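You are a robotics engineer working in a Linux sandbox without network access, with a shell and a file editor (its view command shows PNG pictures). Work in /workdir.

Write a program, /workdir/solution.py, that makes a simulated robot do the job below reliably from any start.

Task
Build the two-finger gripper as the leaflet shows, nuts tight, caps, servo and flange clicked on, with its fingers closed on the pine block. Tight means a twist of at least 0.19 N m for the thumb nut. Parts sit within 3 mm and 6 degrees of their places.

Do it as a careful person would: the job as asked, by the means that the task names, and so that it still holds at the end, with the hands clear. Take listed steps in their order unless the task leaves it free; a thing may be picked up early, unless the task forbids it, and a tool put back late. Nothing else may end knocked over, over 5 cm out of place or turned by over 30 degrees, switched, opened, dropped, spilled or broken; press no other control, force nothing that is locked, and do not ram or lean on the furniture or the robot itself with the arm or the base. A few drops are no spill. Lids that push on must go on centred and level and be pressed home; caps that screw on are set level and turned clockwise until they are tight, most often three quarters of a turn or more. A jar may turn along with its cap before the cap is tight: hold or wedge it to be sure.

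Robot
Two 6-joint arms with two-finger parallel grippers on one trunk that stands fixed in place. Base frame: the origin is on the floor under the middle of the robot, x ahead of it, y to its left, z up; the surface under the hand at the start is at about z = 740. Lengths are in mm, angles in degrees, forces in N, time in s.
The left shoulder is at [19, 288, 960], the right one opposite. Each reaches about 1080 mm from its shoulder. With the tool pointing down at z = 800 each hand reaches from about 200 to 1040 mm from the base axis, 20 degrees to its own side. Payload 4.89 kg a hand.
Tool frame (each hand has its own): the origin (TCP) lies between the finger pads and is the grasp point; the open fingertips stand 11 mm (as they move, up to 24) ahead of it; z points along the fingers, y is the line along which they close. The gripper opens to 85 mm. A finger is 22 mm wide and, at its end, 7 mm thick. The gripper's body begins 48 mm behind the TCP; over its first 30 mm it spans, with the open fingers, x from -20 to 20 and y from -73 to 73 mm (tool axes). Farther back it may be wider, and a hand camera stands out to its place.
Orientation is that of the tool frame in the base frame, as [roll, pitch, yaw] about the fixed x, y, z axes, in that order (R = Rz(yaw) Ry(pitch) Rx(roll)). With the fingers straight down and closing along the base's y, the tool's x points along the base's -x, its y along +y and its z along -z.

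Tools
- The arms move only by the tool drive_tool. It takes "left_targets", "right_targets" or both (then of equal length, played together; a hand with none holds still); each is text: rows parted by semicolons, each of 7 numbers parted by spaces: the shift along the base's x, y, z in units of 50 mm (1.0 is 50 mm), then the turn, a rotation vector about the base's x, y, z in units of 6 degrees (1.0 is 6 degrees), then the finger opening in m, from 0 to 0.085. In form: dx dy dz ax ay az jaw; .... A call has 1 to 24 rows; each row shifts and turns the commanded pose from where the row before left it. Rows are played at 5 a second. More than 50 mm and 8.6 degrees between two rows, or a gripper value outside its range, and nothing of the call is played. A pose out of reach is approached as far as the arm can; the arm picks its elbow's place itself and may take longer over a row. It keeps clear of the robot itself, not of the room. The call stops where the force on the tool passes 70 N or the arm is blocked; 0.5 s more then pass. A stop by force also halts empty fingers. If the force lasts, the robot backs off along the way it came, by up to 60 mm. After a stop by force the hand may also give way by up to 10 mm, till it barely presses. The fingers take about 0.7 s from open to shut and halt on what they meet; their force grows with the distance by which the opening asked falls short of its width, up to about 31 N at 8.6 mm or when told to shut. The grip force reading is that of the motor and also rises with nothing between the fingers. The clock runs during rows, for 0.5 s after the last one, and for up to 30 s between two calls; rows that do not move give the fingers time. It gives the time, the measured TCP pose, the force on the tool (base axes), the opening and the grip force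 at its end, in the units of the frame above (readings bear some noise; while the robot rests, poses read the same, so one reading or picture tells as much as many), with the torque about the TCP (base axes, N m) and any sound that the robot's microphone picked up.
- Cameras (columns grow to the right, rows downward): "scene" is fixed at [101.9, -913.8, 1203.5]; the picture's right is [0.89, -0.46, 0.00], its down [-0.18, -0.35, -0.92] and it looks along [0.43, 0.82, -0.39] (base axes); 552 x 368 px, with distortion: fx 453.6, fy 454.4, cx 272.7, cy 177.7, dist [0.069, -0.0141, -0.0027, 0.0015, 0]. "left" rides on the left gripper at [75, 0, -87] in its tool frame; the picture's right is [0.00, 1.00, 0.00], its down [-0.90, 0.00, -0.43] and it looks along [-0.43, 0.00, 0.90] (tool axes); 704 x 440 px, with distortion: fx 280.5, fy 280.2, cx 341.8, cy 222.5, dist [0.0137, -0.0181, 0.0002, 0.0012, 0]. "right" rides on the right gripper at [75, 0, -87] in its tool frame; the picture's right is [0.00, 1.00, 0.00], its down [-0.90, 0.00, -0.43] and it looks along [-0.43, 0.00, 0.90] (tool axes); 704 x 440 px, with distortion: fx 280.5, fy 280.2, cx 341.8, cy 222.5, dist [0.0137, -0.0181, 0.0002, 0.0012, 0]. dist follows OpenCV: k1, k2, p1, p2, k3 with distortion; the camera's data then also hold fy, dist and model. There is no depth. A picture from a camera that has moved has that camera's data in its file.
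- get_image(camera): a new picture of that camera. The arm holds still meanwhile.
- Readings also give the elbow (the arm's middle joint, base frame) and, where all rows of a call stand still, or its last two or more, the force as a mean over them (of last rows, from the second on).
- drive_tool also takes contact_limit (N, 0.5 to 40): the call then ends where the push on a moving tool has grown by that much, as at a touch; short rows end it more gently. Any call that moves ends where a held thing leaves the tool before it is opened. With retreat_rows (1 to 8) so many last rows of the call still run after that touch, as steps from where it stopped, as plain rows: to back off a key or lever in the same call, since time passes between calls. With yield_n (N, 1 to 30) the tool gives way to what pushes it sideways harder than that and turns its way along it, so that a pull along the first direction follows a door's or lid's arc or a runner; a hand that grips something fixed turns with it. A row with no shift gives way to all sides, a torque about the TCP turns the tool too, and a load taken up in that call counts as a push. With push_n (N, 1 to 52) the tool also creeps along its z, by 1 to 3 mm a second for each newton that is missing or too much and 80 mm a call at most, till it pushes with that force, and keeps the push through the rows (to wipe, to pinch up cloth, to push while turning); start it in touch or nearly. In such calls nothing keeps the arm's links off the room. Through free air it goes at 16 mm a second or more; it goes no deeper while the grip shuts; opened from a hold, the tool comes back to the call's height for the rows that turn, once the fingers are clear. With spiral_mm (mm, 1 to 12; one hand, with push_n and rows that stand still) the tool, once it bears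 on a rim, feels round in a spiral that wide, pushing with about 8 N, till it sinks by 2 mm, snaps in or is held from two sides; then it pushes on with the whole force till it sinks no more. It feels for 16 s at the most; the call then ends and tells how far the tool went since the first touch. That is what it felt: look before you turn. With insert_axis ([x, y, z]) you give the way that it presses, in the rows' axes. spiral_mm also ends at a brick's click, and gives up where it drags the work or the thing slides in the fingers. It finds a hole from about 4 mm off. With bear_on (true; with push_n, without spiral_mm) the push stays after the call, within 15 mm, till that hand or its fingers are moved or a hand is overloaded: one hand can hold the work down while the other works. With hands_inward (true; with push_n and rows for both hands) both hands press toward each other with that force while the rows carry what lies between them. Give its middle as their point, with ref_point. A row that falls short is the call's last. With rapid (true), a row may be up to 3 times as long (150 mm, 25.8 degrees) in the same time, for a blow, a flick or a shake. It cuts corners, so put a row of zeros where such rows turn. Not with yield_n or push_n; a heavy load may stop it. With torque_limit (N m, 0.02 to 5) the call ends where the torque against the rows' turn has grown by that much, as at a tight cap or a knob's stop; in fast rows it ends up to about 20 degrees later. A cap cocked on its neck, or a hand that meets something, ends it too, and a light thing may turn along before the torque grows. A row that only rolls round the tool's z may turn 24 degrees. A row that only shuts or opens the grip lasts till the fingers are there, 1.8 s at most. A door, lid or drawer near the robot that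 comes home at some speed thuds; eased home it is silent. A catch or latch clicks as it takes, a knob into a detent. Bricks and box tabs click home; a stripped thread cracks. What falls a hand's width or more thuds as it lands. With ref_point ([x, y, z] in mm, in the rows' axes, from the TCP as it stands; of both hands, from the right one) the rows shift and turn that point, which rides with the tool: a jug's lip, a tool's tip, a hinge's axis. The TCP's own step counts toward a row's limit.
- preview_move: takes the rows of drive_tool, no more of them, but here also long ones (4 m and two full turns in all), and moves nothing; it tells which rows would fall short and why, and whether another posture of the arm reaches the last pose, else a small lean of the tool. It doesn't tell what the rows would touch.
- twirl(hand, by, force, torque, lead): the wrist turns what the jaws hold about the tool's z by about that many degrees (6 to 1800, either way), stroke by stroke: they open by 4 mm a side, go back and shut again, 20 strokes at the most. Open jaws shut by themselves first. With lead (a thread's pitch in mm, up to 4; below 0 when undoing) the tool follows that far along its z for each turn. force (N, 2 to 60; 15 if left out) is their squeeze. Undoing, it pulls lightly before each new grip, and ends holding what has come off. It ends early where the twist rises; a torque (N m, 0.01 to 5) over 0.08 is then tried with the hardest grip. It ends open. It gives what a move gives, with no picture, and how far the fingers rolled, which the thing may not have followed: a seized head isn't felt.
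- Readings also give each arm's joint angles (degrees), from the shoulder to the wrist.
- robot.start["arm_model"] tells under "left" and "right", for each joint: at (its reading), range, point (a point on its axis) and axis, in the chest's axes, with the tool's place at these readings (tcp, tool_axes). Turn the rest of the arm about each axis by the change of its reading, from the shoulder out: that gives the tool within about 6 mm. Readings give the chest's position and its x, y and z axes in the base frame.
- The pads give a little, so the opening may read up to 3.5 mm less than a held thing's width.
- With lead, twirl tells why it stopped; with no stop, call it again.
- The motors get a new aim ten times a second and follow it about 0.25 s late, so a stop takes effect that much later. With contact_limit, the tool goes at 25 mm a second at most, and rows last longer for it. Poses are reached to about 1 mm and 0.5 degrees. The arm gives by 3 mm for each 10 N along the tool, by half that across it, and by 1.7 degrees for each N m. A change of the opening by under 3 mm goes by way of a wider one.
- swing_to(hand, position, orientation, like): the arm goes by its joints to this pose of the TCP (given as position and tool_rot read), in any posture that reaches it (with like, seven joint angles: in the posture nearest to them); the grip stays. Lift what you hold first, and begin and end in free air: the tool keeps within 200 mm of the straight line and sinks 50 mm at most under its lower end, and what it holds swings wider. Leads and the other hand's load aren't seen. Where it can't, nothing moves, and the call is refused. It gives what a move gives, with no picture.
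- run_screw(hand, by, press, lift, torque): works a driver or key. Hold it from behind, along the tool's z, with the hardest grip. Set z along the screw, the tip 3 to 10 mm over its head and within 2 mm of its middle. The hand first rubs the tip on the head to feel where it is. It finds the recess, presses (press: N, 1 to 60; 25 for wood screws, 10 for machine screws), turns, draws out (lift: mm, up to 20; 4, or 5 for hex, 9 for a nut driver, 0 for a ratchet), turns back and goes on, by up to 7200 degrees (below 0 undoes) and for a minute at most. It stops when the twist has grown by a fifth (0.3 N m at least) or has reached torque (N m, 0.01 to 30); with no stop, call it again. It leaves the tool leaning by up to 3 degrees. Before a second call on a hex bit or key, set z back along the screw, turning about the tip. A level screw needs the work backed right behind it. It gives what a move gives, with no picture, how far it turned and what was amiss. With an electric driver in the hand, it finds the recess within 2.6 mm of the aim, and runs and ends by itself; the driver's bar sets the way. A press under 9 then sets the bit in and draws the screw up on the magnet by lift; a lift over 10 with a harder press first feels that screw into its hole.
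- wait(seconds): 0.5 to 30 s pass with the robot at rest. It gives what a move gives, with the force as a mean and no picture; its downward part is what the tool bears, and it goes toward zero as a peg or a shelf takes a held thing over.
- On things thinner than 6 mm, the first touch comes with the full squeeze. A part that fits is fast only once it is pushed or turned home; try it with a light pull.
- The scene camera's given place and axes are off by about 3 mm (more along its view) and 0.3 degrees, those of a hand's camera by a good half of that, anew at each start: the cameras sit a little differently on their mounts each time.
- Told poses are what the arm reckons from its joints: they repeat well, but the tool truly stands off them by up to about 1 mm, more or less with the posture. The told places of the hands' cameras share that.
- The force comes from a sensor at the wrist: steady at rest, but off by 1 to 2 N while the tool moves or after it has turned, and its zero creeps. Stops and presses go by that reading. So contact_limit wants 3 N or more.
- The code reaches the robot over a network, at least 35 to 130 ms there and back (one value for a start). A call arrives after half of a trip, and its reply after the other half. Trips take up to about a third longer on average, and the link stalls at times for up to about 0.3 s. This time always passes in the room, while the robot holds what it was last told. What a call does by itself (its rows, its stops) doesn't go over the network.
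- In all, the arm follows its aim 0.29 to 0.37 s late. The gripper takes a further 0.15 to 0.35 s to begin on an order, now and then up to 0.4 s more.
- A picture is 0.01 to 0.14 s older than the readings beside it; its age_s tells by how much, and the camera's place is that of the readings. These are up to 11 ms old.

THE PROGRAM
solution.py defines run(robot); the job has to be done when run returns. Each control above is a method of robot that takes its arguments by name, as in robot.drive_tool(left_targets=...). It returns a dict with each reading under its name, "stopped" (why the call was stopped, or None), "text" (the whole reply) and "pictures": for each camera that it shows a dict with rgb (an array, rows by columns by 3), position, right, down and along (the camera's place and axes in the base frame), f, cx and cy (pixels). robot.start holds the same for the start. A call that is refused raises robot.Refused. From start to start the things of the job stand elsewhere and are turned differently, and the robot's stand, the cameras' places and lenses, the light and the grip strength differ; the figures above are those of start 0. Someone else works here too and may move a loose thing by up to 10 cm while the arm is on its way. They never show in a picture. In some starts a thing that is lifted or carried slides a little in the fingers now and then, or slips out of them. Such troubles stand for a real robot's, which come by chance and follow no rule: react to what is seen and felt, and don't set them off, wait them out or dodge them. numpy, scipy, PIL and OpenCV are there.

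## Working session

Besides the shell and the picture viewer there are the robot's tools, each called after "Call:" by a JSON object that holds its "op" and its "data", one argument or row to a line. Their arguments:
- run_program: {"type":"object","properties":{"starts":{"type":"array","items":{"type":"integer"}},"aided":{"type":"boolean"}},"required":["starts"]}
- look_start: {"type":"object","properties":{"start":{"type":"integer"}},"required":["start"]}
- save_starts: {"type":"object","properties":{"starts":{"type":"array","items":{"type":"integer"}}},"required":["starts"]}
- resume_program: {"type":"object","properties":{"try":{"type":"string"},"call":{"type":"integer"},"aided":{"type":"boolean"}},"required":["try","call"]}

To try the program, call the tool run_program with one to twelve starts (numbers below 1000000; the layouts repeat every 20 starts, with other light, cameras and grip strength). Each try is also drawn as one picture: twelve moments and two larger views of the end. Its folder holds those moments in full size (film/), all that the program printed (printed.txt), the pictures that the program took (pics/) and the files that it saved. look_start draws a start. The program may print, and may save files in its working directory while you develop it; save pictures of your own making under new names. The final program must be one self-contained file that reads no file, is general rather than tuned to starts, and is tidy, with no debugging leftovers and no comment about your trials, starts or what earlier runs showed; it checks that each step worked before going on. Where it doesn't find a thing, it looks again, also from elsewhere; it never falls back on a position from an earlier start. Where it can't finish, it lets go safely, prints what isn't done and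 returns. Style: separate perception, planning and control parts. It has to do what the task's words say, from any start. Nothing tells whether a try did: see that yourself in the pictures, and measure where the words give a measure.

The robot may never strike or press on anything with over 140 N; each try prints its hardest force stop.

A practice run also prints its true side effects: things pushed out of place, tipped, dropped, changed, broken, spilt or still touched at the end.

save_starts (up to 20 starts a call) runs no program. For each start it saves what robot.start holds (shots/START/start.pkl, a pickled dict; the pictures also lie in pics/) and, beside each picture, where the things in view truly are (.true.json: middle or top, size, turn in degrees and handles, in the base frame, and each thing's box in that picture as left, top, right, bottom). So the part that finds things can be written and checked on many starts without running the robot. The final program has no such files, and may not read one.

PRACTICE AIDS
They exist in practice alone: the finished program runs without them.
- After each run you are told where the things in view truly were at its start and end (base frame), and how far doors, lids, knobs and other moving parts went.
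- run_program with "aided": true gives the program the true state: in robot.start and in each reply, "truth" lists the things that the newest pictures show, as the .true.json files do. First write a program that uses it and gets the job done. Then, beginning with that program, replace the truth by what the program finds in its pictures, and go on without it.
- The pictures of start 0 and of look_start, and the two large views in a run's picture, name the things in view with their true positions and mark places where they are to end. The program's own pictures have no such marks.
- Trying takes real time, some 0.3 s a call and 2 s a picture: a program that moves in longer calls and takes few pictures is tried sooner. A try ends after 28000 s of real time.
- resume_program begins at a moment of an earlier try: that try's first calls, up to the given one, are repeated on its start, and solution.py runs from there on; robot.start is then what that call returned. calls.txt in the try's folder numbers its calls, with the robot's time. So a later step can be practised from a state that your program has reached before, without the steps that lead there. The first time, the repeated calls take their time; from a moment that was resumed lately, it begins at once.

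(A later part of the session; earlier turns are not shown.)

```bash
cd /workdir; cat src/d_view.py src/e_find.py src/f_close.py
```

```text
# ======================================================================================
# Perception: pictures and the fitting of models to their edges
# ======================================================================================

def ramp(value, start, end):
    return np.clip((value - start) / (end - start), 0, 1)


def log_colours(rgb):
    """Red and blue against green, and the brightness, as logarithms."""
    level = np.log(rgb + 6)
    return level[..., 0] - level[..., 1], level[..., 2] - level[..., 1], level.mean(-1)


class View:
    """A picture with its lens; place is the camera's pose (x right, y down, z along)."""

    def __init__(self, picture, place, hand, opening):
        self.rgb = np.ascontiguousarray(picture["rgb"][..., :3])
        self.height, self.width = self.rgb.shape[:2]
        self.focal = np.array([picture["f"], picture.get("fy", picture["f"])], float)
        self.centre = np.array([picture["cx"], picture["cy"]], float)
        self.lens = np.array(picture.get("dist", np.zeros(5)), float)
        self.place, self.hand, self.opening = place, hand, opening
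        smooth = cv2.GaussianBlur(self.rgb.astype(np.float32), (0, 0), 0.6)
        root = np.sqrt(smooth + 12)
        self.tones = root + 0.8 * (root - root.mean(2, keepdims=True))
        self.free = ~self._own_fingers()
        self.paints = None

    def _own_fingers(self):
        canvas = np.zeros((self.height, self.width), np.uint8)
        boxes = paired(self.opening, self.opening, FINGER_SIZES)
        lumps = [list(itertools.product(b[:2], b[2:4], b[4:])) for b in boxes]
        lumps += [lump + [(x, math.copysign(y, lump[0][1]), 62) for x in (-14, 14) for y in (30, 70)]
                  for lump in lumps[-2:]]
        lumps.append(list(itertools.product((-20, 20), (-25, 25), (54, 70))))
        for lump in lumps:
            fill(canvas, cv2.convexHull(self.project(carry(self.hand, lump)).astype(np.float32))[:, 0], 1)
        return cv2.dilate(canvas, np.ones((5, 5), np.uint8)) > 0

    def table_tint(self):
        a, b, _ = log_colours(cv2.blur(self.rgb, (5, 5))[self.free].astype(np.float32))
        counts, a_bins, b_bins = np.histogram2d(a, b, 30, [[-0.55, 0.05], [-0.5, 0.1]])
        counts = cv2.GaussianBlur(counts * (a_bins[1:, None] + b_bins[None, 1:] < -0.2), (0, 0), 1)
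        i, j = np.unravel_index(counts.argmax(), counts.shape)
        near = np.hypot(a - a_bins[i] - 0.01, b - b_bins[j] - 0.01) < 0.06
        return np.array([np.median(a[near]), np.median(b[near])])

    def sort_paints(self, tint):
        """How well each pixel goes with each paint, given the tint that the table has in this camera."""
        a, b, light = log_colours(cv2.GaussianBlur(self.rgb.astype(np.float32), (0, 0), 0.8))
        a, b = a - tint[0], b - tint[1]
        table = (np.hypot(a, b) < 0.07) & self.free
        light = light - np.median(light[table if table.sum() > 500 else self.free])
        depth = np.hypot(a - 0.23, b - 0.17)
        hue = np.degrees(np.arctan2(b - 0.17, a - 0.23))
        grey = np.maximum(ramp(depth, 0.2, 0.11), ramp(light, -0.8, -1.1) * ramp(depth, 0.45, 0.3))
        paints = {GREEN: ramp(np.hypot(a + 0.03, b + 0.02), 0.23, 0.15),
                  RED: ramp(depth, 0.45, 0.75) * ramp(np.abs(hue + 8), 32, 22),
                  BLUE: ramp(depth, 0.33, 0.55) * ramp(np.abs(hue - 142), 42, 30),
                  WARM: ramp(depth, 0.2, 0.32) * ramp(np.abs(hue + 74), 42, 32),
                  PALE: grey * ramp(light, 0.0, 0.3), METAL: grey * ramp(light, -0.4, -0.1),
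                  DARK: grey * ramp(light, 0.35, 0.1)}
        self.paints = {paint: share.astype(np.float32) for paint, share in paints.items()}

    def pixels(self, q):
        """Pixels of points given in the camera's frame; those out of its field land far outside."""
        depth = np.maximum(q[..., 2], 1e-3)
        x, y = q[..., 0] / depth, q[..., 1] / depth
        r = np.minimum(x * x + y * y, 3.0)
        k1, k2, p1, p2, k3 = self.lens
        gain = 1 + r * (k1 + r * (k2 + r * k3))
        xc, yc = np.clip(x, -2, 2), np.clip(y, -2, 2)
        uv = np.stack([x * gain + 2 * p1 * xc * yc + p2 * (r + 2 * xc * xc),
                       y * gain + 2 * p2 * xc * yc + p1 * (r + 2 * yc * yc)], -1)
        return np.clip(uv * self.focal + self.centre, -3000, 3000)

    def project(self, points):
        return self.pixels(carry(inverse(self.place), points))

    def on_level(self, uv, z):
        """The points at height z that these pixels look at."""
        matrix = np.array([[self.focal[0], 0, self.centre[0]], [0, self.focal[1], self.centre[1]], [0, 0, 1]])
        flat = cv2.undistortPoints(np.array(uv, float).reshape(-1, 1, 2), matrix, self.lens).reshape(-1, 2)
        rays = np.column_stack([flat, np.ones(len(flat))]) @ self.place[:3, :3].T
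        return self.place[:3, 3] + rays * ((z - self.place[2, 3]) / np.minimum(rays[:, 2:], -1e-3))

    def shows(self, uv, border=4, free=None):
        u, v = np.round(uv[..., 0]).astype(int), np.round(uv[..., 1]).astype(int)
        inside = (u >= border) & (u < self.width - border) & (v >= border) & (v < self.height - border)
        free = self.free if free is None else free
        return inside & free[np.clip(v, 0, self.height - 1), np.clip(u, 0, self.width - 1)]

    def covered_by(self, things):
        """The pixels that these (model, pose) pairs take up."""
        canvas = np.zeros((self.height, self.width), np.uint8)
        for model, T in things:
            model.draw(canvas, lambda points, T=T: self.project(carry(T, points)), 1)
        return canvas > 0


def sample(image, uv):
    uv = uv.astype(np.float32)
    return cv2.remap(image, uv[..., 0], uv[..., 1], cv2.INTER_LINEAR, borderMode=cv2.BORDER_REPLICATE)


class EdgeMatch:
    """The picture's edges next to those of a model that stands at a pose in the camera's frame."""

    def __init__(self, view, model, T, reach, others=()):
        self.view = view
        index, weight = model.seen_from(inverse(T)[:3, 3])
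        q = carry(T, model.points[index])
        uv = view.pixels(q)
        keep = view.shows(uv)
        for other, placed in others:
            back = inverse(placed)
            keep[keep] = ~other.hides(carry(back, q[keep]), back[:3, 3])
        along_edge = view.pixels(q + 0.2 * model.tangents[index] @ T[:3, :3].T) - uv
        size = np.linalg.norm(along_edge, axis=1)
        keep &= size > 0.02
        self.index, self.uv = index[keep], uv[keep]
        self.points = model.points[self.index]
        along_edge = along_edge[keep] / size[keep, None]
        self.normal = along_edge[:, ::-1] * [1, -1]
        self.expected = weight[keep] * np.minimum(1, size[keep] / size.max(initial=1e-6) * 2.5)
        self.offset = self.strength = self.weight = np.zeros(0)
        if len(self.index):
            self._search(along_edge, reach)

    def _search(self, along_edge, reach):
        half = int(math.ceil(reach * 2)) + 2
        steps = np.arange(-half, half + 1) * 0.5
        line = self.uv[:, None] + steps[:, None] * self.normal[:, None]
        profile = sum(sample(self.view.tones, line + k * along_edge[:, None]) for k in (-1.0, 0.0, 1.0)) / 3
        slope = np.linalg.norm(profile[:, 2:] - profile[:, :-2], axis=2)
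        steps = steps[1:-1]
        middle = slope[:, 1:-1]
        peaks = (middle >= slope[:, :-2]) & (middle > slope[:, 2:])
        merit = peaks * np.sqrt(middle) * np.exp(-0.5 * (steps[1:-1] / (1.1 * reach)) ** 2)
        best = merit.argmax(1) + 1
        rows = np.arange(len(best))
        a, b, c = slope[rows, best - 1], slope[rows, best], slope[rows, best + 1]
        self.offset = steps[best] + 0.25 * np.clip((a - c) / np.minimum(a - 2 * b + c, -1e-6), -1, 1)
        self.strength = np.where(merit.max(1) > 0, b * b / (b * b + 0.45 ** 2), 0)
        self.weight = self.expected * self.strength

    def errors(self, T):
        return ((self.view.pixels(carry(T, self.points)) - self.uv) * self.normal).sum(1) - self.offset

    def support(self, width=0.9):
        """How much of the expected edge length has an edge right on it, and that length."""
        return float((self.weight * np.exp(-0.5 * (self.offset / width) ** 2)).sum()), float(self.expected.sum())


def fit_edges(layout, spread, reaches=(5, 3, 2, 1.5), start=None):
    """Fits parameters so that models lie on the pictures' edges.

    layout(parameters) lists (view, model, pose in the camera's frame, hiding things); spread is
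    how far each parameter is expected from zero. Gives the parameters and the share of edges met.
    """
    spread = np.array(spread, float)
    x = np.zeros(len(spread)) if start is None else np.array(start, float)
    for reach in reaches:
        matches = [EdgeMatch(view, model, T, reach, others) for view, model, T, others in layout(x)]
        weight = np.concatenate([m.weight for m in matches])
        if weight.sum() < 3:
            return x, 0.0

        def errors(p, matches=matches):
            return np.concatenate([m.errors(item[2]) for m, item in zip(matches, layout(p))])

        base = errors(x)
        slopes = np.column_stack([(errors(x + 0.02 * e) - base) / 0.02 for e in np.eye(len(x))])
        step = np.zeros(len(x))
        for scale in (0.8, 0.5, 0.35, 0.25, 0.25):
            w = weight / (1 + ((base + slopes @ step) / (scale * reach)) ** 2)
            normal = slopes.T @ (slopes * w[:, None]) + np.diag(1 / spread ** 2)
            step = -np.linalg.solve(normal, slopes.T @ (w * base) + x / spread ** 2)
        x = x + step
    met = np.sum([EdgeMatch(view, model, T, 2, others).support() for view, model, T, others in layout(x)], 0)
    return x, met[0] / max(met[1], 1e-6)


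def fit_pose(views, model, T, spread, reaches=(5, 3, 2, 1.5), others=(), about=None):
    """Refines a pose; spread gives three shifts and three turns in the frame about (else the pose's own)."""
    about = T if about is None else about
    rest = inverse(about) @ T
    cameras = [inverse(view.place) for view in views]
    hiding = [[(other, camera @ placed) for other, placed in others] for camera in cameras]
    free = np.flatnonzero(spread)

    def moved(x):
        change = np.zeros(6)
        change[free] = x
        return about @ twist(change[:3], change[3:]) @ rest

    def layout(x):
        placed = moved(x)
        return [(view, model, camera @ placed, hide) for view, camera, hide in zip(views, cameras, hiding)]

    x, support = fit_edges(layout, np.array(spread, float)[free], reaches)
    return moved(x), support
# ======================================================================================
# Perception: finding things on the table
# ======================================================================================

FAIR_GRADE, SURE_GRADE = 0.54, 0.7


def body_and_ring(stencil):
    """A stencil's painted pixels, and those round it and in its holes."""
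    solid = (stencil > 0) & (stencil != HOLE)
    return solid & (stencil != MIRROR), (cv2.dilate(solid.astype(np.uint8), np.ones((7, 7), np.uint8)) > 0) & ~solid


class Chart:
    """The paints that one or more pictures agree on, laid out on a level plane."""

    def __init__(self, views, level, low, high, cell, paints, free=None):
        self.level, self.low, self.cell = level, np.array(low, float), cell
        x, y = np.meshgrid(np.arange(low[0], high[0], cell), np.arange(low[1], high[1], cell))
        self.points = np.stack([x, y, np.full_like(x, level)], -1)
        self.seen = np.zeros(x.shape, bool)
        self.shares = {paint: np.full(x.shape, float(paint != GREEN), np.float32) for paint in paints}
        for view in views:
            uv = view.project(self.points)
            shown = view.shows(uv, 1, free)
            self.seen |= shown
            for paint, share in self.shares.items():
                merge = np.maximum if paint == GREEN else np.minimum
                share[shown] = merge(share, sample(view.paints[paint], uv))[shown]
        for share in self.shares.values():
            share[~self.seen] = 0

    def taken_by(self, things):
        """The cells under these (model, pose) pairs and next to them."""
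        canvas = np.zeros(self.seen.shape, np.uint8)
        for model, T in things:
            model.draw(canvas, lambda points, T=T: (carry(T, points)[:, :2] - self.low) / self.cell, 1)
        return cv2.dilate(canvas, np.ones((7, 7))) > 0

    def flat(self, points, eye):
        """Where points fall on the plane as the eye sees them."""
        return eye[:2] + (points[..., :2] - eye[:2]) * (self.level - eye[2]) / (points[..., 2:] - eye[2])

    def match(self, model, near, eye, yaws, half):
        """For each yaw the best (score, pose) of a model that stands about at the point near."""
        paints = model.paints
        image = np.dstack([self.shares[paint] for paint in paints])
        centred = pose(*-model.middle[:2])
        found = []
        for yaw in yaws:
            T = pose(*near, yaw) @ centred
            stencil = model.draw(np.zeros((2 * half + 1, 2 * half + 1), np.uint8),
                                 lambda points, T=T: (self.flat(carry(T, points), eye) - near[:2]) / self.cell + half)
            body, ring = body_and_ring(stencil)
            layers = np.dstack([(stencil == paint) / max(body.sum(), 1) for paint in paints])
            layers[..., 0] -= ring / max(ring.sum(), 1)
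            _, score, _, at = cv2.minMaxLoc(cv2.matchTemplate(image, layers.astype(np.float32), cv2.TM_CCORR))
            found.append((score, pose(*(self.low + (np.array(at) + half) * self.cell), near[2], yaw) @ centred))
        return found


def likeness(view, model, T, free):
    """How well the paints in and round a model's place go with it, and how much of it shows."""
    uv = view.project(carry(T, model.corners))
    low, high = np.floor(uv.min(0)).astype(int) - 5, np.ceil(uv.max(0)).astype(int) + 6
    if (high < 0).any() or (low > (view.width, view.height)).any() or (high - low).max() > 1200:
        return 0.0, 0.0
    stencil = model.draw(np.zeros((high - low)[::-1], np.uint8), lambda points: view.project(carry(T, points)) - low)
    body, ring = body_and_ring(stencil)
    grid = np.stack(np.meshgrid(np.arange(low[0], high[0]), np.arange(low[1], high[1])), -1)
    shown = view.shows(grid, 1, free)
    if (body & shown).sum() < 20:
        return 0.0, 0.0
    shares = [(paint, sample(view.paints[paint], grid)) for paint in model.paints]
    inside = sum(share[(stencil == paint) & shown].sum() for paint, share in shares) / (body & shown).sum()
    around = shares[0][1][ring & shown].sum() / max((ring & shown).sum(), 1)
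    return float(inside - around), float((body & shown).sum() / body.sum())


class Thing:
    def __init__(self, kind, T):
        self.kind, self.pose = kind, T

    @property
    def middle(self):
        return carry(self.pose, self.kind.model.middle)


class Scene:
    """What is known of the table: the bed, the leaflet, the loose and the mounted parts, other things."""

    def __init__(self, views, level):
        self.level, self.loose, self.mounted = level, [], {}
        self.bed = self._find_bed(views)
        chart = self._whole_table(views, (GREEN,))
        self.leaflet = self._find_leaflet(views, chart)
        green = cv2.morphologyEx((chart.shares[GREEN] > 0.8).astype(np.uint8), cv2.MORPH_OPEN, np.ones((5, 5)))
        self.table = cv2.convexHull(chart.points[green > 0][:, :2].astype(np.float32))
        self.others = np.zeros((0, 3))
        self.update(views)
        self.note_others(views)
        self.loose = [thing for thing in self.loose if self._apart_from_others(thing)]

    def _whole_table(self, views, paints):
        return Chart(views, self.level + 5, (100, -950), (1250, 950), 4, paints)

    def _find_bed(self, views):
        chart = self._whole_table(views, BED.paints)
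        near, above = np.array([600, 0, self.level]), np.array([600, 0, 1e6])
        found = chart.match(BED, near, above, range(0, 360, 4), int(BED.radius / chart.cell) + 5)
        return fit_pose(views, BED, max(found, key=lambda item: item[0])[1], (9, 9, 0, 0, 0, 3), (7, 5, 3, 2))[0]

    def _find_leaflet(self, views, chart):
        """Looks for its lower edge: table in front of it and at both ends, none behind it."""
        image = (2 * chart.shares[GREEN] - 1) * (chart.seen & ~chart.taken_by([(BED, self.bed)]))
        end, half, found = LEAFLET.high[1], 64, []
        strips = [(-16, -4, -end, end, 1), (4, 24, -end, end, -1), (4, 50, end + 5, end + 17, 0.4),
                  (4, 50, -end - 17, -end - 5, 0.4)]
        for yaw in range(-45, 46, 2):
            kernel = np.zeros((2 * half + 1, 2 * half + 1), np.float32)
            for *box, weight in strips:
                strip = np.zeros(kernel.shape, np.uint8)
                fill(strip, rectangle(*box) @ pose(yaw=yaw)[:2, :2].T / chart.cell + half, 1)
                kernel += strip / strip.sum() * weight
            _, score, _, at = cv2.minMaxLoc(cv2.filter2D(image, -1, kernel, borderType=cv2.BORDER_CONSTANT))
            found.append((score, pose(*(chart.low + np.array(at) * chart.cell), self.level, yaw)))
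        return fit_pose(views, LEAFLET, max(found, key=lambda item: item[0])[1], (6, 6, 0, 0, 0, 2), (5, 3, 2))[0]

    def fixtures(self):
        return [(BED, self.bed), (LEAFLET, self.leaflet)] + [(thing.kind.model, self.bed @ thing.pose)
                                                             for thing in self.mounted.values()]

    def standing(self, without=None):
        return self.fixtures() + [(thing.kind.model, thing.pose) for thing in self.loose if thing is not without]

    def all_of(self, kind):
        return [thing for thing in self.loose if thing.kind is kind]

    def obstacles(self, without=None, loose=True):
        things = self.standing(without) if loose else self.fixtures()
        return np.vstack([carry(T, model.skin if T[2, 2] > 0.9 else model.points) for model, T in things] + [self.others])

    def stands_on_table(self, thing):
        return tilt_of(thing.pose) < 3 and abs(thing.pose[2, 3] - self.level) < 2.5

    def table_margin(self, xy):
        return cv2.pointPolygonTest(self.table, (float(xy[0]), float(xy[1])), True)

    def note_others(self, views):
        """Keeps what stands on the table and is no part of the kit, as a tall obstacle."""
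        chart = self._whole_table(views, (GREEN,))
        table = np.zeros(chart.seen.shape, np.uint8)
        fill(table, (self.table[:, 0] - chart.low) / chart.cell, 1)
        inside = (cv2.erode(table, np.ones((9, 9))) > 0) & ~chart.taken_by(self.standing())
        odd = (inside & chart.seen & (chart.shares[GREEN] < 0.4)).astype(np.uint8)
        self.others = chart.points[cv2.morphologyEx(odd, cv2.MORPH_OPEN, np.ones((9, 9))) > 0] + (0, 0, 80)

    def _apart_from_others(self, thing):
        return not len(self.others) or np.linalg.norm(self.others[:, :2] - thing.middle[:2], axis=1).min() > 8

    def judge(self, views, kind, T, known=None):
        """Fits a part to the picture that shows it best; gives its pose and a grade, None if hidden."""
        model, middle = kind.model, carry(T, kind.model.middle)
        beside = [(m, P) for m, P in self.standing(known)
                  if np.linalg.norm(carry(P, m.middle) - middle) < m.radius + model.radius + 130]
        for view in sorted(views, key=lambda v: np.linalg.norm(v.place[:3, 3] - middle))[:4]:
            free = view.free & ~view.covered_by(beside)
            if likeness(view, model, T, free)[1] > (0.6 if len(views) == 1 else 0.85):
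                T, support = fit_pose([view], model, T, (5, 5, 0, 0, 0, 8 if kind.period else 0), (5, 3, 2, 1.5),
                                      beside, T @ pose(*model.middle[:2]))
                return T, (likeness(view, model, T, free)[0] + support) / 2
        return T, None

    def update(self, views, near=None):
        """Checks the known parts (near a point) against pictures, drops those gone and adds new ones."""
        for thing in list(self.loose):
            if near is not None and np.linalg.norm(thing.middle[:2] - near[:2]) > 130:
                continue
            T, grade = self.judge(views, thing.kind, thing.pose, thing)
            if grade is not None and grade < FAIR_GRADE:
                self.loose.remove(thing)
            elif grade is not None:
                thing.pose = T
        doubtful = []
        for _, view, paints, pixels in sorted(self._strange_patches(views), key=lambda patch: patch[0]):
            if self._unexplained(view, pixels):
                grade, thing = self._identify(views, view, paints, pixels)
                if grade > SURE_GRADE:
                    self.loose.append(thing)
                elif grade > FAIR_GRADE:
                    doubtful.append((grade, thing, view, pixels))
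        for _, thing, view, pixels in sorted(doubtful, key=lambda item: -item[0]):
            if self._unexplained(view, pixels):
                self.loose.append(thing)

    def _unexplained(self, view, pixels):
        return view.covered_by(self.standing())[pixels[:, 1], pixels[:, 0]].mean() < 0.4

    def _strange_patches(self, views):
        for view in views:
            table = np.zeros(view.free.shape, np.uint8)
            rim = subdivided(self.table[:, 0], 20)
            rim = np.column_stack([rim, np.full(len(rim), self.level)])
            rim = rim[carry(inverse(view.place), rim)[:, 2] > 20]
            fill(table, cv2.convexHull(view.project(rim).astype(np.float32))[:, 0], 1)
            known = cv2.dilate(view.covered_by(self.standing()).astype(np.uint8), np.ones((5, 5)))
            free = view.free & (table > 0) & (known == 0)
            for paints in ((RED,), (BLUE,), (WARM,), (METAL, DARK)):
                mask = free & (np.max([view.paints[paint] for paint in paints], 0) > 0.5)
                count, labels = cv2.connectedComponents(
                    cv2.morphologyEx(mask.astype(np.uint8), cv2.MORPH_OPEN, np.ones((3, 3))))
                for label in np.flatnonzero(np.bincount(labels.ravel(), minlength=count)[1:] > 35) + 1:
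                    pixels = np.argwhere(labels == label)[:, ::-1]
                    off = view.on_level(pixels.mean(0), self.level)[0] - view.place[:3, 3]
                    slant = np.linalg.norm(off[:2]) / -off[2]
                    cut = not view.shows(pixels + np.array([[[3, 3]], [[-3, -3]], [[3, -3]], [[-3, 3]]]), 1).all()
                    if slant < 1.1 and self._apart_from_others(Thing(CAP, pose(*(view.place[:3, 3] + off)))):
                        yield slant + cut, view, paints, pixels

    def _identify(self, views, view, paints, pixels):
        """The part that explains a patch of paint best, with its grade."""
        eye = view.place[:3, 3]
        free = view.free & ~view.covered_by(self.standing())
        trials = []
        for kind in KINDS:
            model = kind.model
            if model.paints[0] not in paints:
                continue
            spread = view.on_level(pixels, self.level + model.middle[2])[:, :2]
            near = np.append(spread.mean(0), self.level)
            size = view.covered_by([(model, pose(*near) @ pose(*-model.middle[:2]))]).sum()
            if not 0.3 * size < len(pixels) < 3 * size:
                continue
            cell = max(0.7, model.radius / 26)
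            half = int((model.radius + 0.7 * model.high[2]) / cell) + 5
            margin = half * cell + 8
            low, high = np.percentile(spread, (12, 88), axis=0)
            chart = Chart([view], self.level + model.middle[2], low - margin, high + margin, cell,
                          model.paints, free)
            found = chart.match(model, near, eye, np.arange(0, max(kind.period, 1), 7.5), half)
            score, best = max(found, key=lambda item: item[0])
            trials.append((score, kind, best))
            turned = [item for item in found if abs(wrap(yaw_of(item[1]) - yaw_of(best))) > 100]
            if turned:
                score, T = max(turned, key=lambda item: item[0])
                trials.append((score, kind, T))
        top = max([score for score, _, _ in trials], default=0)
        judged = [(kind,) + self.judge(views, kind, T) for score, kind, T in trials if score > max(0.4, top - 0.2)]
        return max([(grade, Thing(kind, T)) for kind, T, grade in judged if grade is not None],
                   key=lambda item: item[0], default=(0, None))
# ======================================================================================
# Perception: the camera's mount, the bed and the held part from close by
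# ======================================================================================

def calibrate(views, bed, beside):
    """The change of the camera's pose on its mount, and the bed's pose, that make all views agree."""
    def placed(x):
        return twist(x[:3], x[3:6]), bed @ pose(x[6], x[7], 0, x[8])

    def layout(x):
        change, T = placed(x)
        cameras = [inverse(view.place @ change) for view in views]
        return [(view, BED, camera @ T, [(model, camera @ P) for model, P in beside])
                for view, camera in zip(views, cameras)]

    x, support = fit_edges(layout, [3] * 3 + [0.4] * 3 + [6, 6, 2], (10, 7, 4, 3, 2, 1.5))
    return placed(x) + (support,)


def fit_bed(view, scene, held=()):
    """The bed's pose as this picture has it, which takes up the arm's errors at this posture."""
    hiding = scene.standing()[2:] + list(held)
    hiding = [(model, T) for model, T in hiding if np.linalg.norm(T[:2, 3] - scene.bed[:2, 3]) < 330]
    below = pose(*view.hand[:2, 3], scene.level + PLATE)
    return fit_pose([view], BED, scene.bed, (1, 1, 0.5, 0.08, 0.08, 0.25), (5, 3, 2, 1.5), hiding, below)


def fit_mounted(view, scene, bed, name, held=(), changes=(np.eye(4),)):
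    """A mounted part's pose in the bed's frame, and the share of its edges met; the fit begins at each change."""
    thing = scene.mounted[name]
    hiding = [(other.kind.model, bed @ other.pose) for other in scene.mounted.values() if other is not thing]
    swings = thing.kind in (RED_GEAR, BLUE_GEAR, LINK, PINION)
    spread = (0.1, 0.1, 0, 0, 0, 2) if swings else (1, 1, 0, 0, 0, 0.7 if thing.kind.period else 0)
    T, support = max((fit_pose([view], thing.kind.model, bed @ thing.pose @ change, spread, (6, 4, 2, 1.5),
                               hiding + [(BED, bed)] + list(held)) for change in changes), key=lambda fit: fit[1])
    return inverse(bed) @ T, support


def fit_held(view, kind, held):
    """A held part's pose in the hand's frame, and the share of its edges met."""
    pinch = view.hand @ pose(z=4 - tip_reach(view.opening))
    spin = 0 if not kind.period else 3 if kind is PINION else 0.4
    T, support = fit_pose([view], kind.model, view.hand @ held, (1, 0.3, 0.3, 0.2, 0.7, spin), (5, 3, 2, 1.5),
                          about=pinch)
    return inverse(view.hand) @ T, support
```

```bash
cd /workdir; cat src/g_plan.py src/g_ways.py src/g_xgrasp.py
```

```text
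# ======================================================================================
# Planning: the leaflet's steps
# ======================================================================================

SIDES = (("red", -1), ("blue", 1))


class Step:
    """One part to mount.

    seat(mounted) is its pose on the bed, which may follow the parts named in rests_on; lead_in is
    how far above its seat it can first touch; finish is "drop", "click" or "screw".
    """

    def __init__(self, name, kind, seat, lead_in, finish="drop", rests_on=()):
        self.name, self.kind, self.seat = name, kind, seat
        self.lead_in, self.finish, self.rests_on = lead_in, finish, rests_on


def pinion_seat(mounted):
    """The pinion turned so that a gap of it faces the blue gear's nearest tooth."""
    toward = math.degrees(math.atan2(PINION_PIN[1] - GEAR_PIN[1], PINION_PIN[0] - GEAR_PIN[0]))
    past = wrap(BLUE_TOOTH + yaw_of(mounted["blue gear link"].pose) - toward, GEAR_PITCH)
    return pose(*PINION_PIN, PLATE, toward + 180 + PINION_PITCH / 2 - past * PINION_PITCH / GEAR_PITCH)


def finger_seat(colour, side):
    def seat(mounted):
        a, b = (carry(mounted[f"{colour} {link} link"].pose, (LINK_LENGTH, 0, 0)) for link in ("gear", "plain"))
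        yaw = math.degrees(math.atan2(b[1] - a[1], b[0] - a[0]) - math.atan2(-side * 12, 37))
        return pose(*(a + b)[:2] / 2, LINK_TOP, yaw) @ pose(-18.5, side * 6)
    return seat


def leaflet_steps():
    def fixed(*where):
        return lambda mounted: pose(*where)

    def turned_as(name, x, y, sense=1):
        return lambda mounted: pose(x, y, PLATE, sense * yaw_of(mounted[name].pose))

    def on_finger(name, x, y):
        return lambda mounted: mounted[name].pose @ pose(x, y, FINGER_TOP - LINK_TOP)

    steps = [Step("red gear link", RED_GEAR, fixed(GEAR_PIN[0], -GEAR_PIN[1], PLATE, -OPEN_ANGLE), 10),
             Step("blue gear link", BLUE_GEAR, turned_as("red gear link", *GEAR_PIN, -1), 10,
                  rests_on=["red gear link"])]
    steps += [Step(f"{colour} plain link", LINK, turned_as(f"{colour} gear link", LINK_PIN[0], side * LINK_PIN[1]), 10)
              for colour, side in SIDES]
    steps += [Step("drive pinion", PINION, pinion_seat, 10, rests_on=["blue gear link"]),
              Step("gear cover", COVER, fixed(0, 0, SHOULDER), 16.4)]
    steps += [Step(f"{which} thumb nut", NUT, fixed(x, 0, COVER_TOP), 8.4, "screw")
              for which, x in zip(("rear", "front"), STUDS)]
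    steps += [Step("flange", FLANGE, fixed(FLANGE_PINS[0], 0, PLATE), 14.3, "click"),
              Step("servo", SERVO, fixed(*PINION_PIN, COVER_TOP), 6.8, "click")]
    steps += [Step(f"{colour} finger", kind, finger_seat(colour, side), 18.5,
                   rests_on=[f"{colour} gear link", f"{colour} plain link"])
              for (colour, side), kind in zip(SIDES, (RED_FINGER, BLUE_FINGER))]
    steps += [Step(f"{which} {colour} cap", CAP, on_finger(f"{colour} finger", x, -side * y), 8.5, "click",
                   [f"{colour} finger"])
              for colour, side in SIDES for which, x, y in (("rear", 0, 0), ("front", 37, 12))]
    steps += [Step(f"{colour} pad", PAD, on_finger(f"{colour} finger", BLADE[0], -side * BLADE[1]), 22,
                   rests_on=[f"{colour} finger"]) for colour, side in SIDES]
    return steps + [Step("pine block", BLOCK, fixed(POCKET, 0, 10), 16.7)]


def swing_linkage(mounted, angle):
    """Puts the links at an angle, and with them all that they carry."""
    for (colour, side), link in itertools.product(SIDES, ("gear", "plain")):
        thing = mounted[f"{colour} {link} link"]
        thing.pose = pose(*thing.pose[:3, 3], side * angle)
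    for step in leaflet_steps():
        if step.kind in (RED_FINGER, BLUE_FINGER, CAP, PAD):
            mounted[step.name].pose = step.seat(mounted)


def pad_gap(mounted, colour):
    """How far a pad stands off the block."""
    middle = (inverse(mounted["pine block"].pose) @ mounted[f"{colour} pad"].pose)[:3, 3]
    return abs(middle[1]) - BLOCK.model.high[1] - PAD.model.high[1]


def cap_push(mounted, colour, side):
    """The points, in the bed's frame, through which the rear cap's outer side is pushed to shut a finger."""
    angles = np.linspace(side * yaw_of(mounted[f"{colour} gear link"].pose) + 9, SHUT_ANGLE - 0.5, 12)
    return [(GEAR_PIN[0] + x, side * (GEAR_PIN[1] + y + CAP.model.high[1]), FINGER_TOP + 3)
            for x, y in LINK_LENGTH * np.column_stack([np.cos(np.radians(angles)), np.sin(np.radians(angles))])]


def pad_push(mounted, colour, side):
    """The points through which a pad's outer face is pushed to lay it against the block."""
    x, y = mounted[f"{colour} pad"].pose[:2, 3]
    gap = pad_gap(mounted, colour)
    return [(x, y + side * (PAD.model.high[1] + off), FINGER_TOP + 3) for off in np.linspace(7, -gap - 0.6, 10)]
# ======================================================================================
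# Planning: reach, room and ways
# ======================================================================================

PATH_SPACING = 12.0


def raised(T, height):
    return pose(z=height) @ T


class Reach:
    """Where one arm can hold its hand."""

    WRIST_TURN, NEAREST, FARTHEST = 166.0, 277.0, 885.0
    WRIST_HEIGHT, WRIST_OFFSET, WRIST_LENGTH = 242.0, 133.8, 100.0

    def __init__(self, base):
        self.base, self.side = np.array(base[:2], float), math.copysign(1, base[1])

    def heading(self, xy):
        """The yaw of an upright hand at which the last joint stands in the middle of its range."""
        dx, dy = np.subtract(xy[:2], self.base)
        aside = math.asin(min(1.0, self.WRIST_OFFSET / math.hypot(dx, dy)))
        return math.degrees(math.atan2(dy, dx) + self.side * aside)

    def wrist(self, H):
        """The wrist's middle, the axis of the arm's bending joints and the axis of the last joint but one."""
        middle = H[:3, 3] + self.WRIST_HEIGHT * H[:3, 2]
        across = pose(yaw=self.heading(middle))[:3, 1]
        outward = np.cross(across, H[:3, 2])
        return middle, across, outward / np.linalg.norm(outward)

    def wrist_turn(self, H):
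        outward = self.wrist(H)[2]
        return -math.degrees(math.atan2(outward @ H[:3, 1], outward @ H[:3, 0]))

    def wrist_clear(self, H, points, level):
        """Whether the wrist's joints keep off the table and these points."""
        middle, across, outward = self.wrist(H)
        back = middle - self.WRIST_LENGTH * outward
        joints = (middle, back, back + self.side * self.WRIST_OFFSET * across)
        return all(p[2] > level + 85 and np.linalg.norm(points - p, axis=1).min() > 80 for p in joints)

    def radius(self, H):
        return float(np.linalg.norm(H[:2, 3] + self.WRIST_HEIGHT * H[:2, 2] - self.base))

    def lowest(self, H):
        """How low the hand can go here before the arm meets the robot's body."""
        inside = self.NEAREST - self.radius(H)
        return 790 + 2 * inside if inside > 0 else -math.inf

    def allows(self, H):
        return self.radius(H) < self.FARTHEST and H[2, 3] > self.lowest(H) and abs(self.wrist_turn(H)) < self.WRIST_TURN

    def stretch(self, H):
        """A cost for reaching far out or into the other arm's half."""
        return max(0, self.radius(H) - 560) / 25 + max(0, -self.side * H[1, 3] - 150) / 10


def nearby(points, xy, distance=190.0):
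    return points[np.linalg.norm(points[:, :2] - xy[:2], axis=1) < distance]


def box_gaps(H, boxes, points):
    """For each point and box of the hand: the gap sideways, and the point's height over the box's underside."""
    q = carry(inverse(H), points)
    q = q[q[:, 2] > boxes[:, 4].min() - 15][:, None]
    dx = np.maximum(boxes[:, 0] - q[..., 0], q[..., 0] - boxes[:, 1]).clip(0)
    dy = np.maximum(boxes[:, 2] - q[..., 1], q[..., 1] - boxes[:, 3]).clip(0)
    return np.hypot(dx, dy), q[..., 2] - boxes[:, 4]


def room(H, boxes, points):
    """The least gap sideways that the hand keeps as it comes along its fingers to a pose."""
    gap, over = box_gaps(H, boxes, points)
    return float(gap[over > -0.7].min(initial=50))


def crowding(gap):
    return 0.5 * max(0.0, 6 - gap) ** 2 + (60 if gap < 1 else 0) + (200 if gap <= 0 else 0)


def box_corners(boxes):
    return np.stack([boxes[:, list(corner)] for corner in itertools.product((0, 1), (2, 3), (4, 5))], 1)


def lowest_corner(H, boxes):
    reach_down = np.minimum(boxes[:, ::2] * H[2, :3], boxes[:, 1::2] * H[2, :3])
    return float(H[2, 3] + reach_down.sum(1).min())


def lowest_point(T, kind):
    return float(carry(T, kind.model.corners)[:, 2].min())


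def clear_height(H, boxes, points, margin=12.0):
    """The lowest height of the TCP here at which the hand is well clear of the points."""
    level = pose(*H[:2, 3], 0, yaw_of(H))
    corners = carry(inverse(raised(level, H[2, 3])) @ H, box_corners(boxes))
    upright = np.stack([corners.min(1), corners.max(1)], 2).reshape(-1, 6)
    gap, over = box_gaps(level, upright, nearby(points, H[:2, 3], np.abs(upright[:, :4]).max() + 40))
    return margin + float(over[gap < margin].max(initial=0))


def backed_off(H, boxes, points):
    """The nearest pose back along the fingers at which the hand is above the points round it."""
    for distance in range(20, 160, 10):
        back = H @ pose(z=distance)
        if clear_height(back, boxes, points, 6) < back[2, 3]:
            break
    return back


def with_load(boxes, kind, held):
    corners = carry(held, kind.model.corners)
    return np.vstack([boxes, np.column_stack([corners.min(0), corners.max(0)]).ravel()])


def path_over(scene, reach, points, line, start, goal, boxes, cruise):
    """Poses along a line on the table, each as low as the things round it allow, and what the path costs."""
    guesses = [reach.heading(reach.wrist(H)[0]) + reach.wrist_turn(H) for H in (start, goal)]
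    yaws = [guess + wrap(yaw_of(H) - guess) for guess, H in zip(guesses, (start, goal))]
    leans = [turn_of(pose(yaw=-yaw) @ H) for yaw, H in zip(yaws, (start, goal))]
    run = np.append(0, np.cumsum(np.linalg.norm(np.diff(line, axis=0), axis=1) + 1e-3))
    turn = abs(yaws[1] - yaws[0]) + np.linalg.norm(leans[1] - leans[0])
    shares = np.linspace(0, 1, 2 + int(max(run[-1] / PATH_SPACING, turn / 4)))
    path = [pose(np.interp(s * run[-1], run, line[:, 0]), np.interp(s * run[-1], run, line[:, 1]), 0,
                 yaws[0] + s * (yaws[1] - yaws[0])) @ twist(turn=leans[0] + s * (leans[1] - leans[0])) for s in shares]
    on_table = np.array([scene.level - lowest_corner(H, boxes) for H in path])
    heights = on_table + np.clip(0.8 * run[-1] * np.minimum(shares, 1 - shares), 12, cruise)
    heights = np.maximum(heights, [max(clear_height(H, boxes, points), reach.lowest(H)) for H in path])
    cost = (2 + np.clip(heights - on_table - cruise, 0, None) / 12).sum()
    cost += 50 * sum(scene.table_margin(H[:2, 3]) < 40 or reach.radius(H) > reach.FARTHEST for H in path[1:-1])
    apart = np.abs(np.arange(len(path))[:, None] - np.arange(len(path)))
    heights = (heights - PATH_SPACING * np.clip(apart - 2, 0, None)).max(1)
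    for end, H in ((0, start), (-1, goal)):
        heights = np.maximum(heights, H[2, 3] - 1.5 * PATH_SPACING * apart[end])
    return cost, [raised(H, height) for H, height in zip(path, heights)]


def way(scene, reach, start, goal, boxes, cruise):
    """Poses from above the start to above the goal, clear of all things and cruise mm over the table."""
    a, b = start[:2, 3], goal[:2, 3]
    aside = np.array([a[1] - b[1], b[0] - a[0]]) / max(np.linalg.norm(b - a), 1)
    lines = [np.array([a, b])]
    if np.linalg.norm(b - a) > 120:
        lines += [np.array([a, a + share * (b - a) + offset * aside, b])
                  for share in (0.3, 0.6, 0.95) for offset in (-130, -65, 65, 130)]
    points, options = scene.obstacles(), []
    for line in lines:
        options.append(path_over(scene, reach, points, line, start, goal, boxes, cruise))
        if options[0][0] < 2.3 * len(options[0][1]):
            break
    return min(options, key=lambda option: option[0])[1]
# ======================================================================================
# Planning: grasps
# ======================================================================================

RELEASE, STEEPEST = 6.0, 60.0


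class Grasp:
    """A way to hold a part: pinch is the frame between the fingertips, in the part's frame.

    Grasps of one family differ only by a turn of a round part, so they mount it equally well.
    """

    def __init__(self, pinch, width, cost, family=None, roll=0.0):
        self.pinch, self.width, self.cost, self.family = pinch, width, cost, family
        self.hand = pinch @ twist(turn=(roll, 0, 0)) @ pose(z=tip_reach(width - 1))

    def boxes(self, gap):
        return hand_boxes(self.width - 1, min(self.width + 2 * gap, WIDE_OPEN))

    def held(self, hand, T):
        """The pose in the hand of a part that stood at T, once the jaws have centred it."""
        seen = inverse(hand) @ T @ self.pinch
        pitch = math.degrees(math.atan2(seen[0, 2], seen[2, 2]))
        return twist((seen[0, 3], 0, seen[2, 3]), (0, pitch, 0)) @ inverse(self.pinch)


def mounting_grasps(kind):
    for x, y, yaw, width, tips, cost in kind.grasps:
        if yaw is None:
            yield from (Grasp(pose(x, y, tips, turn), width, cost, tips) for turn in range(0, 360, 15))
        else:
            yield from (Grasp(pose(x, y, tips, yaw + turn), width, cost + turn / 60, (x, tips, yaw + turn))
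                        for turn in (0, 180))


def pinch_frames(thing):
    """For each pair of faces that jaws can close on: a frame between them with z as near to up as can be."""
    up = thing.pose[2, :3]
    for x, y, z, yaw, width in thing.kind.pinches:
        if yaw == THROUGH:
            axes = [np.array([0, 0, sign]) for sign in (1.0, -1.0)]
        elif yaw is None:
            level = math.degrees(math.atan2(up[1], up[0]))
            axes = [pose(yaw=level + turn)[:3, 1] for turn in range(0, 360, 30)]
        else:
            axes = [pose(yaw=yaw + turn)[:3, 1] for turn in (0, 180)]
        for axis in axes:
            if abs(axis @ up) < 0.65:
                frame = twist((x, y, z))
                forward = np.cross(axis, up) / np.linalg.norm(np.cross(axis, up))
                frame[:3, :3] = np.column_stack([forward, axis, np.cross(forward, axis)])
                yield frame, width, 6.0 * (yaw is None and width < 9) + 10 * abs(axis @ up)


def shifting_grasps(thing):
    """Upright and leaning grasps of a part as it lies, where the part itself isn't in the hand's way."""
    own = thing.kind.model.points[::2]
    for frame, width, cost in pinch_frames(thing):
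        leans = [(pitch, 0) for pitch in (0, 12, -12, 22, -22, 35, 48, STEEPEST)] + [(0, 12), (0, -12)]
        for (pitch, roll), depth in itertools.product(leans, (7, 3, 0)):
            grasp = Grasp(frame @ twist(turn=(0, pitch, 0)) @ pose(z=-depth), width,
                          cost + abs(pitch) / 8 + abs(roll) / 2 + (7 - depth) / 2, roll=roll)
            if room(grasp.pinch @ pose(z=tip_reach(width)), hand_boxes(width + 4, width + 4), own) > 0:
                yield grasp


def set_down_pose(kind, held, width):
    """The pose over the table's plane, as upright as the hand allows, in which a held part can be let go."""
    hand = inverse(held)
    axis = np.cross(hand[:3, 2], (0, 0, 1))
    axis = axis / max(np.linalg.norm(axis), 1e-9)
    boxes = hand_boxes(width - 1, min(width + 2 * RELEASE, WIDE_OPEN))
    for tilt in range(0, 181, 6):
        T = twist(turn=tilt * axis) @ twist(-kind.model.middle)
        T = raised(T, -carry(T, kind.model.corners)[:, 2].min())
        drop = 1 - lowest_corner(T @ hand, boxes)
        if tilt_of(T @ hand) < STEEPEST + 1 and drop < 7:
            break
    return raised(T, max(drop, 0)), tilt / 2 + max(drop, 0)


def best_spin(reach, step, seat, held, width, points):
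    """The turn of a part on its seat that suits the hand best, with its cost."""
    boxes = hand_boxes(width - 1, width + RELEASE)
    options = [(math.inf, 0.0)]
    for spin in np.arange(0, 360, step.kind.period or 15):
        H = seat @ pose(yaw=spin) @ inverse(held)
        if reach.allows(H):
            strain = abs(reach.wrist_turn(H)) / (10 if step.finish == "screw" else 80)
            options.append((crowding(room(H, boxes, points)) + strain, spin))
    return min(options)


class Pick:
    """A way to take a thing; unless it is direct, the thing is then set down to be gripped anew."""

    def __init__(self, cost, side, thing, grasp, gap, direct):
        self.cost, self.side, self.thing, self.grasp, self.gap, self.direct = cost, side, thing, grasp, gap, direct

    @property
    def hand(self):
        return self.thing.pose @ self.grasp.hand


class PickPlanner:
    """Weighs the ways to take a part for one step; reaches holds each hand's reach under its side."""

    DETOUR_COST = 25.0

    def __init__(self, scene, reaches, step):
        self.scene, self.reaches = scene, reaches
        self.grasps = list(mounting_grasps(step.kind))
        seat = scene.bed @ step.seat(scene.mounted)
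        points = nearby(scene.obstacles(loose=False), seat[:2, 3], 260)
        self.mounting, known = {}, {}
        for (side, reach), grasp in itertools.product(reaches.items(), self.grasps):
            key = side, grasp.family
            if key not in known:
                known[key] = best_spin(reach, step, seat, inverse(grasp.hand), grasp.width, points)[0]
            self.mounting[side, grasp] = known[key]
        self.detour = self.DETOUR_COST + min(cost + grasp.cost for (_, grasp), cost in self.mounting.items())

    def _picks(self, thing, grasps, direct, hands):
        """The picks with these grasps; hands holds the pose of each hand that may be used."""
        points = nearby(self.scene.obstacles(without=thing), thing.middle, 330)
        for grasp in grasps:
            H = thing.pose @ grasp.hand
            sides = [side for side in hands if self.reaches[side].allows(H)]
            if tilt_of(H) > 15:
                sides = [side for side in sides if self.reaches[side].wrist_clear(H, points, self.scene.level)]
            gaps = [(gap, cost) for gap, cost in ((6, 0), (3, 3)) if lowest_corner(H, grasp.boxes(gap)) > self.scene.level + 0.7]
            if not sides or not gaps:
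                continue
            tight, gap = min((crowding(room(H, grasp.boxes(gap), points)) + cost, gap) for gap, cost in gaps)
            if not direct:
                tight += self.detour + set_down_pose(thing.kind, inverse(grasp.hand), grasp.width)[1]
            for side in sides:
                reach = self.reaches[side]
                turn = abs(reach.wrist_turn(H) - reach.wrist_turn(hands[side]))
                far = np.linalg.norm(H[:2, 3] - hands[side][:2, 3])
                cost = grasp.cost + tight + reach.stretch(H) + turn / 60 + far / 200
                yield Pick(cost + (self.mounting[side, grasp] if direct else 0), side, thing, grasp, gap, direct)

    def best(self, things, hands):
        picks = [pick for thing in things if self.scene.stands_on_table(thing)
                 for pick in self._picks(thing, self.grasps, True, hands)]
        if min((pick.cost for pick in picks), default=math.inf) > self.detour + 8:
            picks += [pick for thing in things for pick in self._picks(thing, shifting_grasps(thing), False, hands)]
        return min((pick for pick in picks if pick.cost < math.inf), key=lambda pick: pick.cost, default=None)

    def resting_place(self, side, hand, load):
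        """A pose on the free table where this hand can leave its load so that it can be taken well."""
        scene, reach, model = self.scene, self.reaches[side], load.kind.model
        points = scene.obstacles()
        resting = set_down_pose(load.kind, load.held, load.width)[0]
        boxes = hand_boxes(load.width - 1, min(load.width + 2 * RELEASE, WIDE_OPEN))
        spots = []
        for xy in itertools.product(range(360, 760, 30), range(-540, 541, 30)):
            free = np.linalg.norm(points[::3, :2] - xy, axis=1).min() - model.radius
            if scene.table_margin(xy) > model.radius + 50 and reach.allows(pose(*xy, scene.level, reach.heading(xy))):
                spots.append((np.linalg.norm(hand[:2, 3] - xy) + 12 * max(0, 50 - free), xy))
        options = []
        for rank, (far, xy) in enumerate(sorted(spots)[:40]):
            if rank > 2 and min((cost for cost, _ in options), default=math.inf) < self.detour + 10:
                break
            for yaw in range(0, 360, 30):
                T = pose(*xy, scene.level, yaw) @ resting
                H = T @ inverse(load.held)
                if reach.allows(H) and reach.wrist_clear(H, points, scene.level):
                    standing = Thing(load.kind, pose(*xy, scene.level, yaw) @ pose(*-model.middle[:2]))
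                    then = min((pick.cost for pick in self._picks(standing, self.grasps[::1 + 3 * (len(self.grasps) > 20)], True,
                                                                  {other: H for other in self.reaches})), default=500)
                    turn = abs(reach.wrist_turn(H) - reach.wrist_turn(hand))
                    tight = crowding(room(H, boxes, nearby(points, H[:2, 3], 330)) - 6)
                    options.append((far / 30 + turn / 60 + tight + min(then, 500), T))
        return min(options, key=lambda option: option[0], default=(0, None))[1]
```

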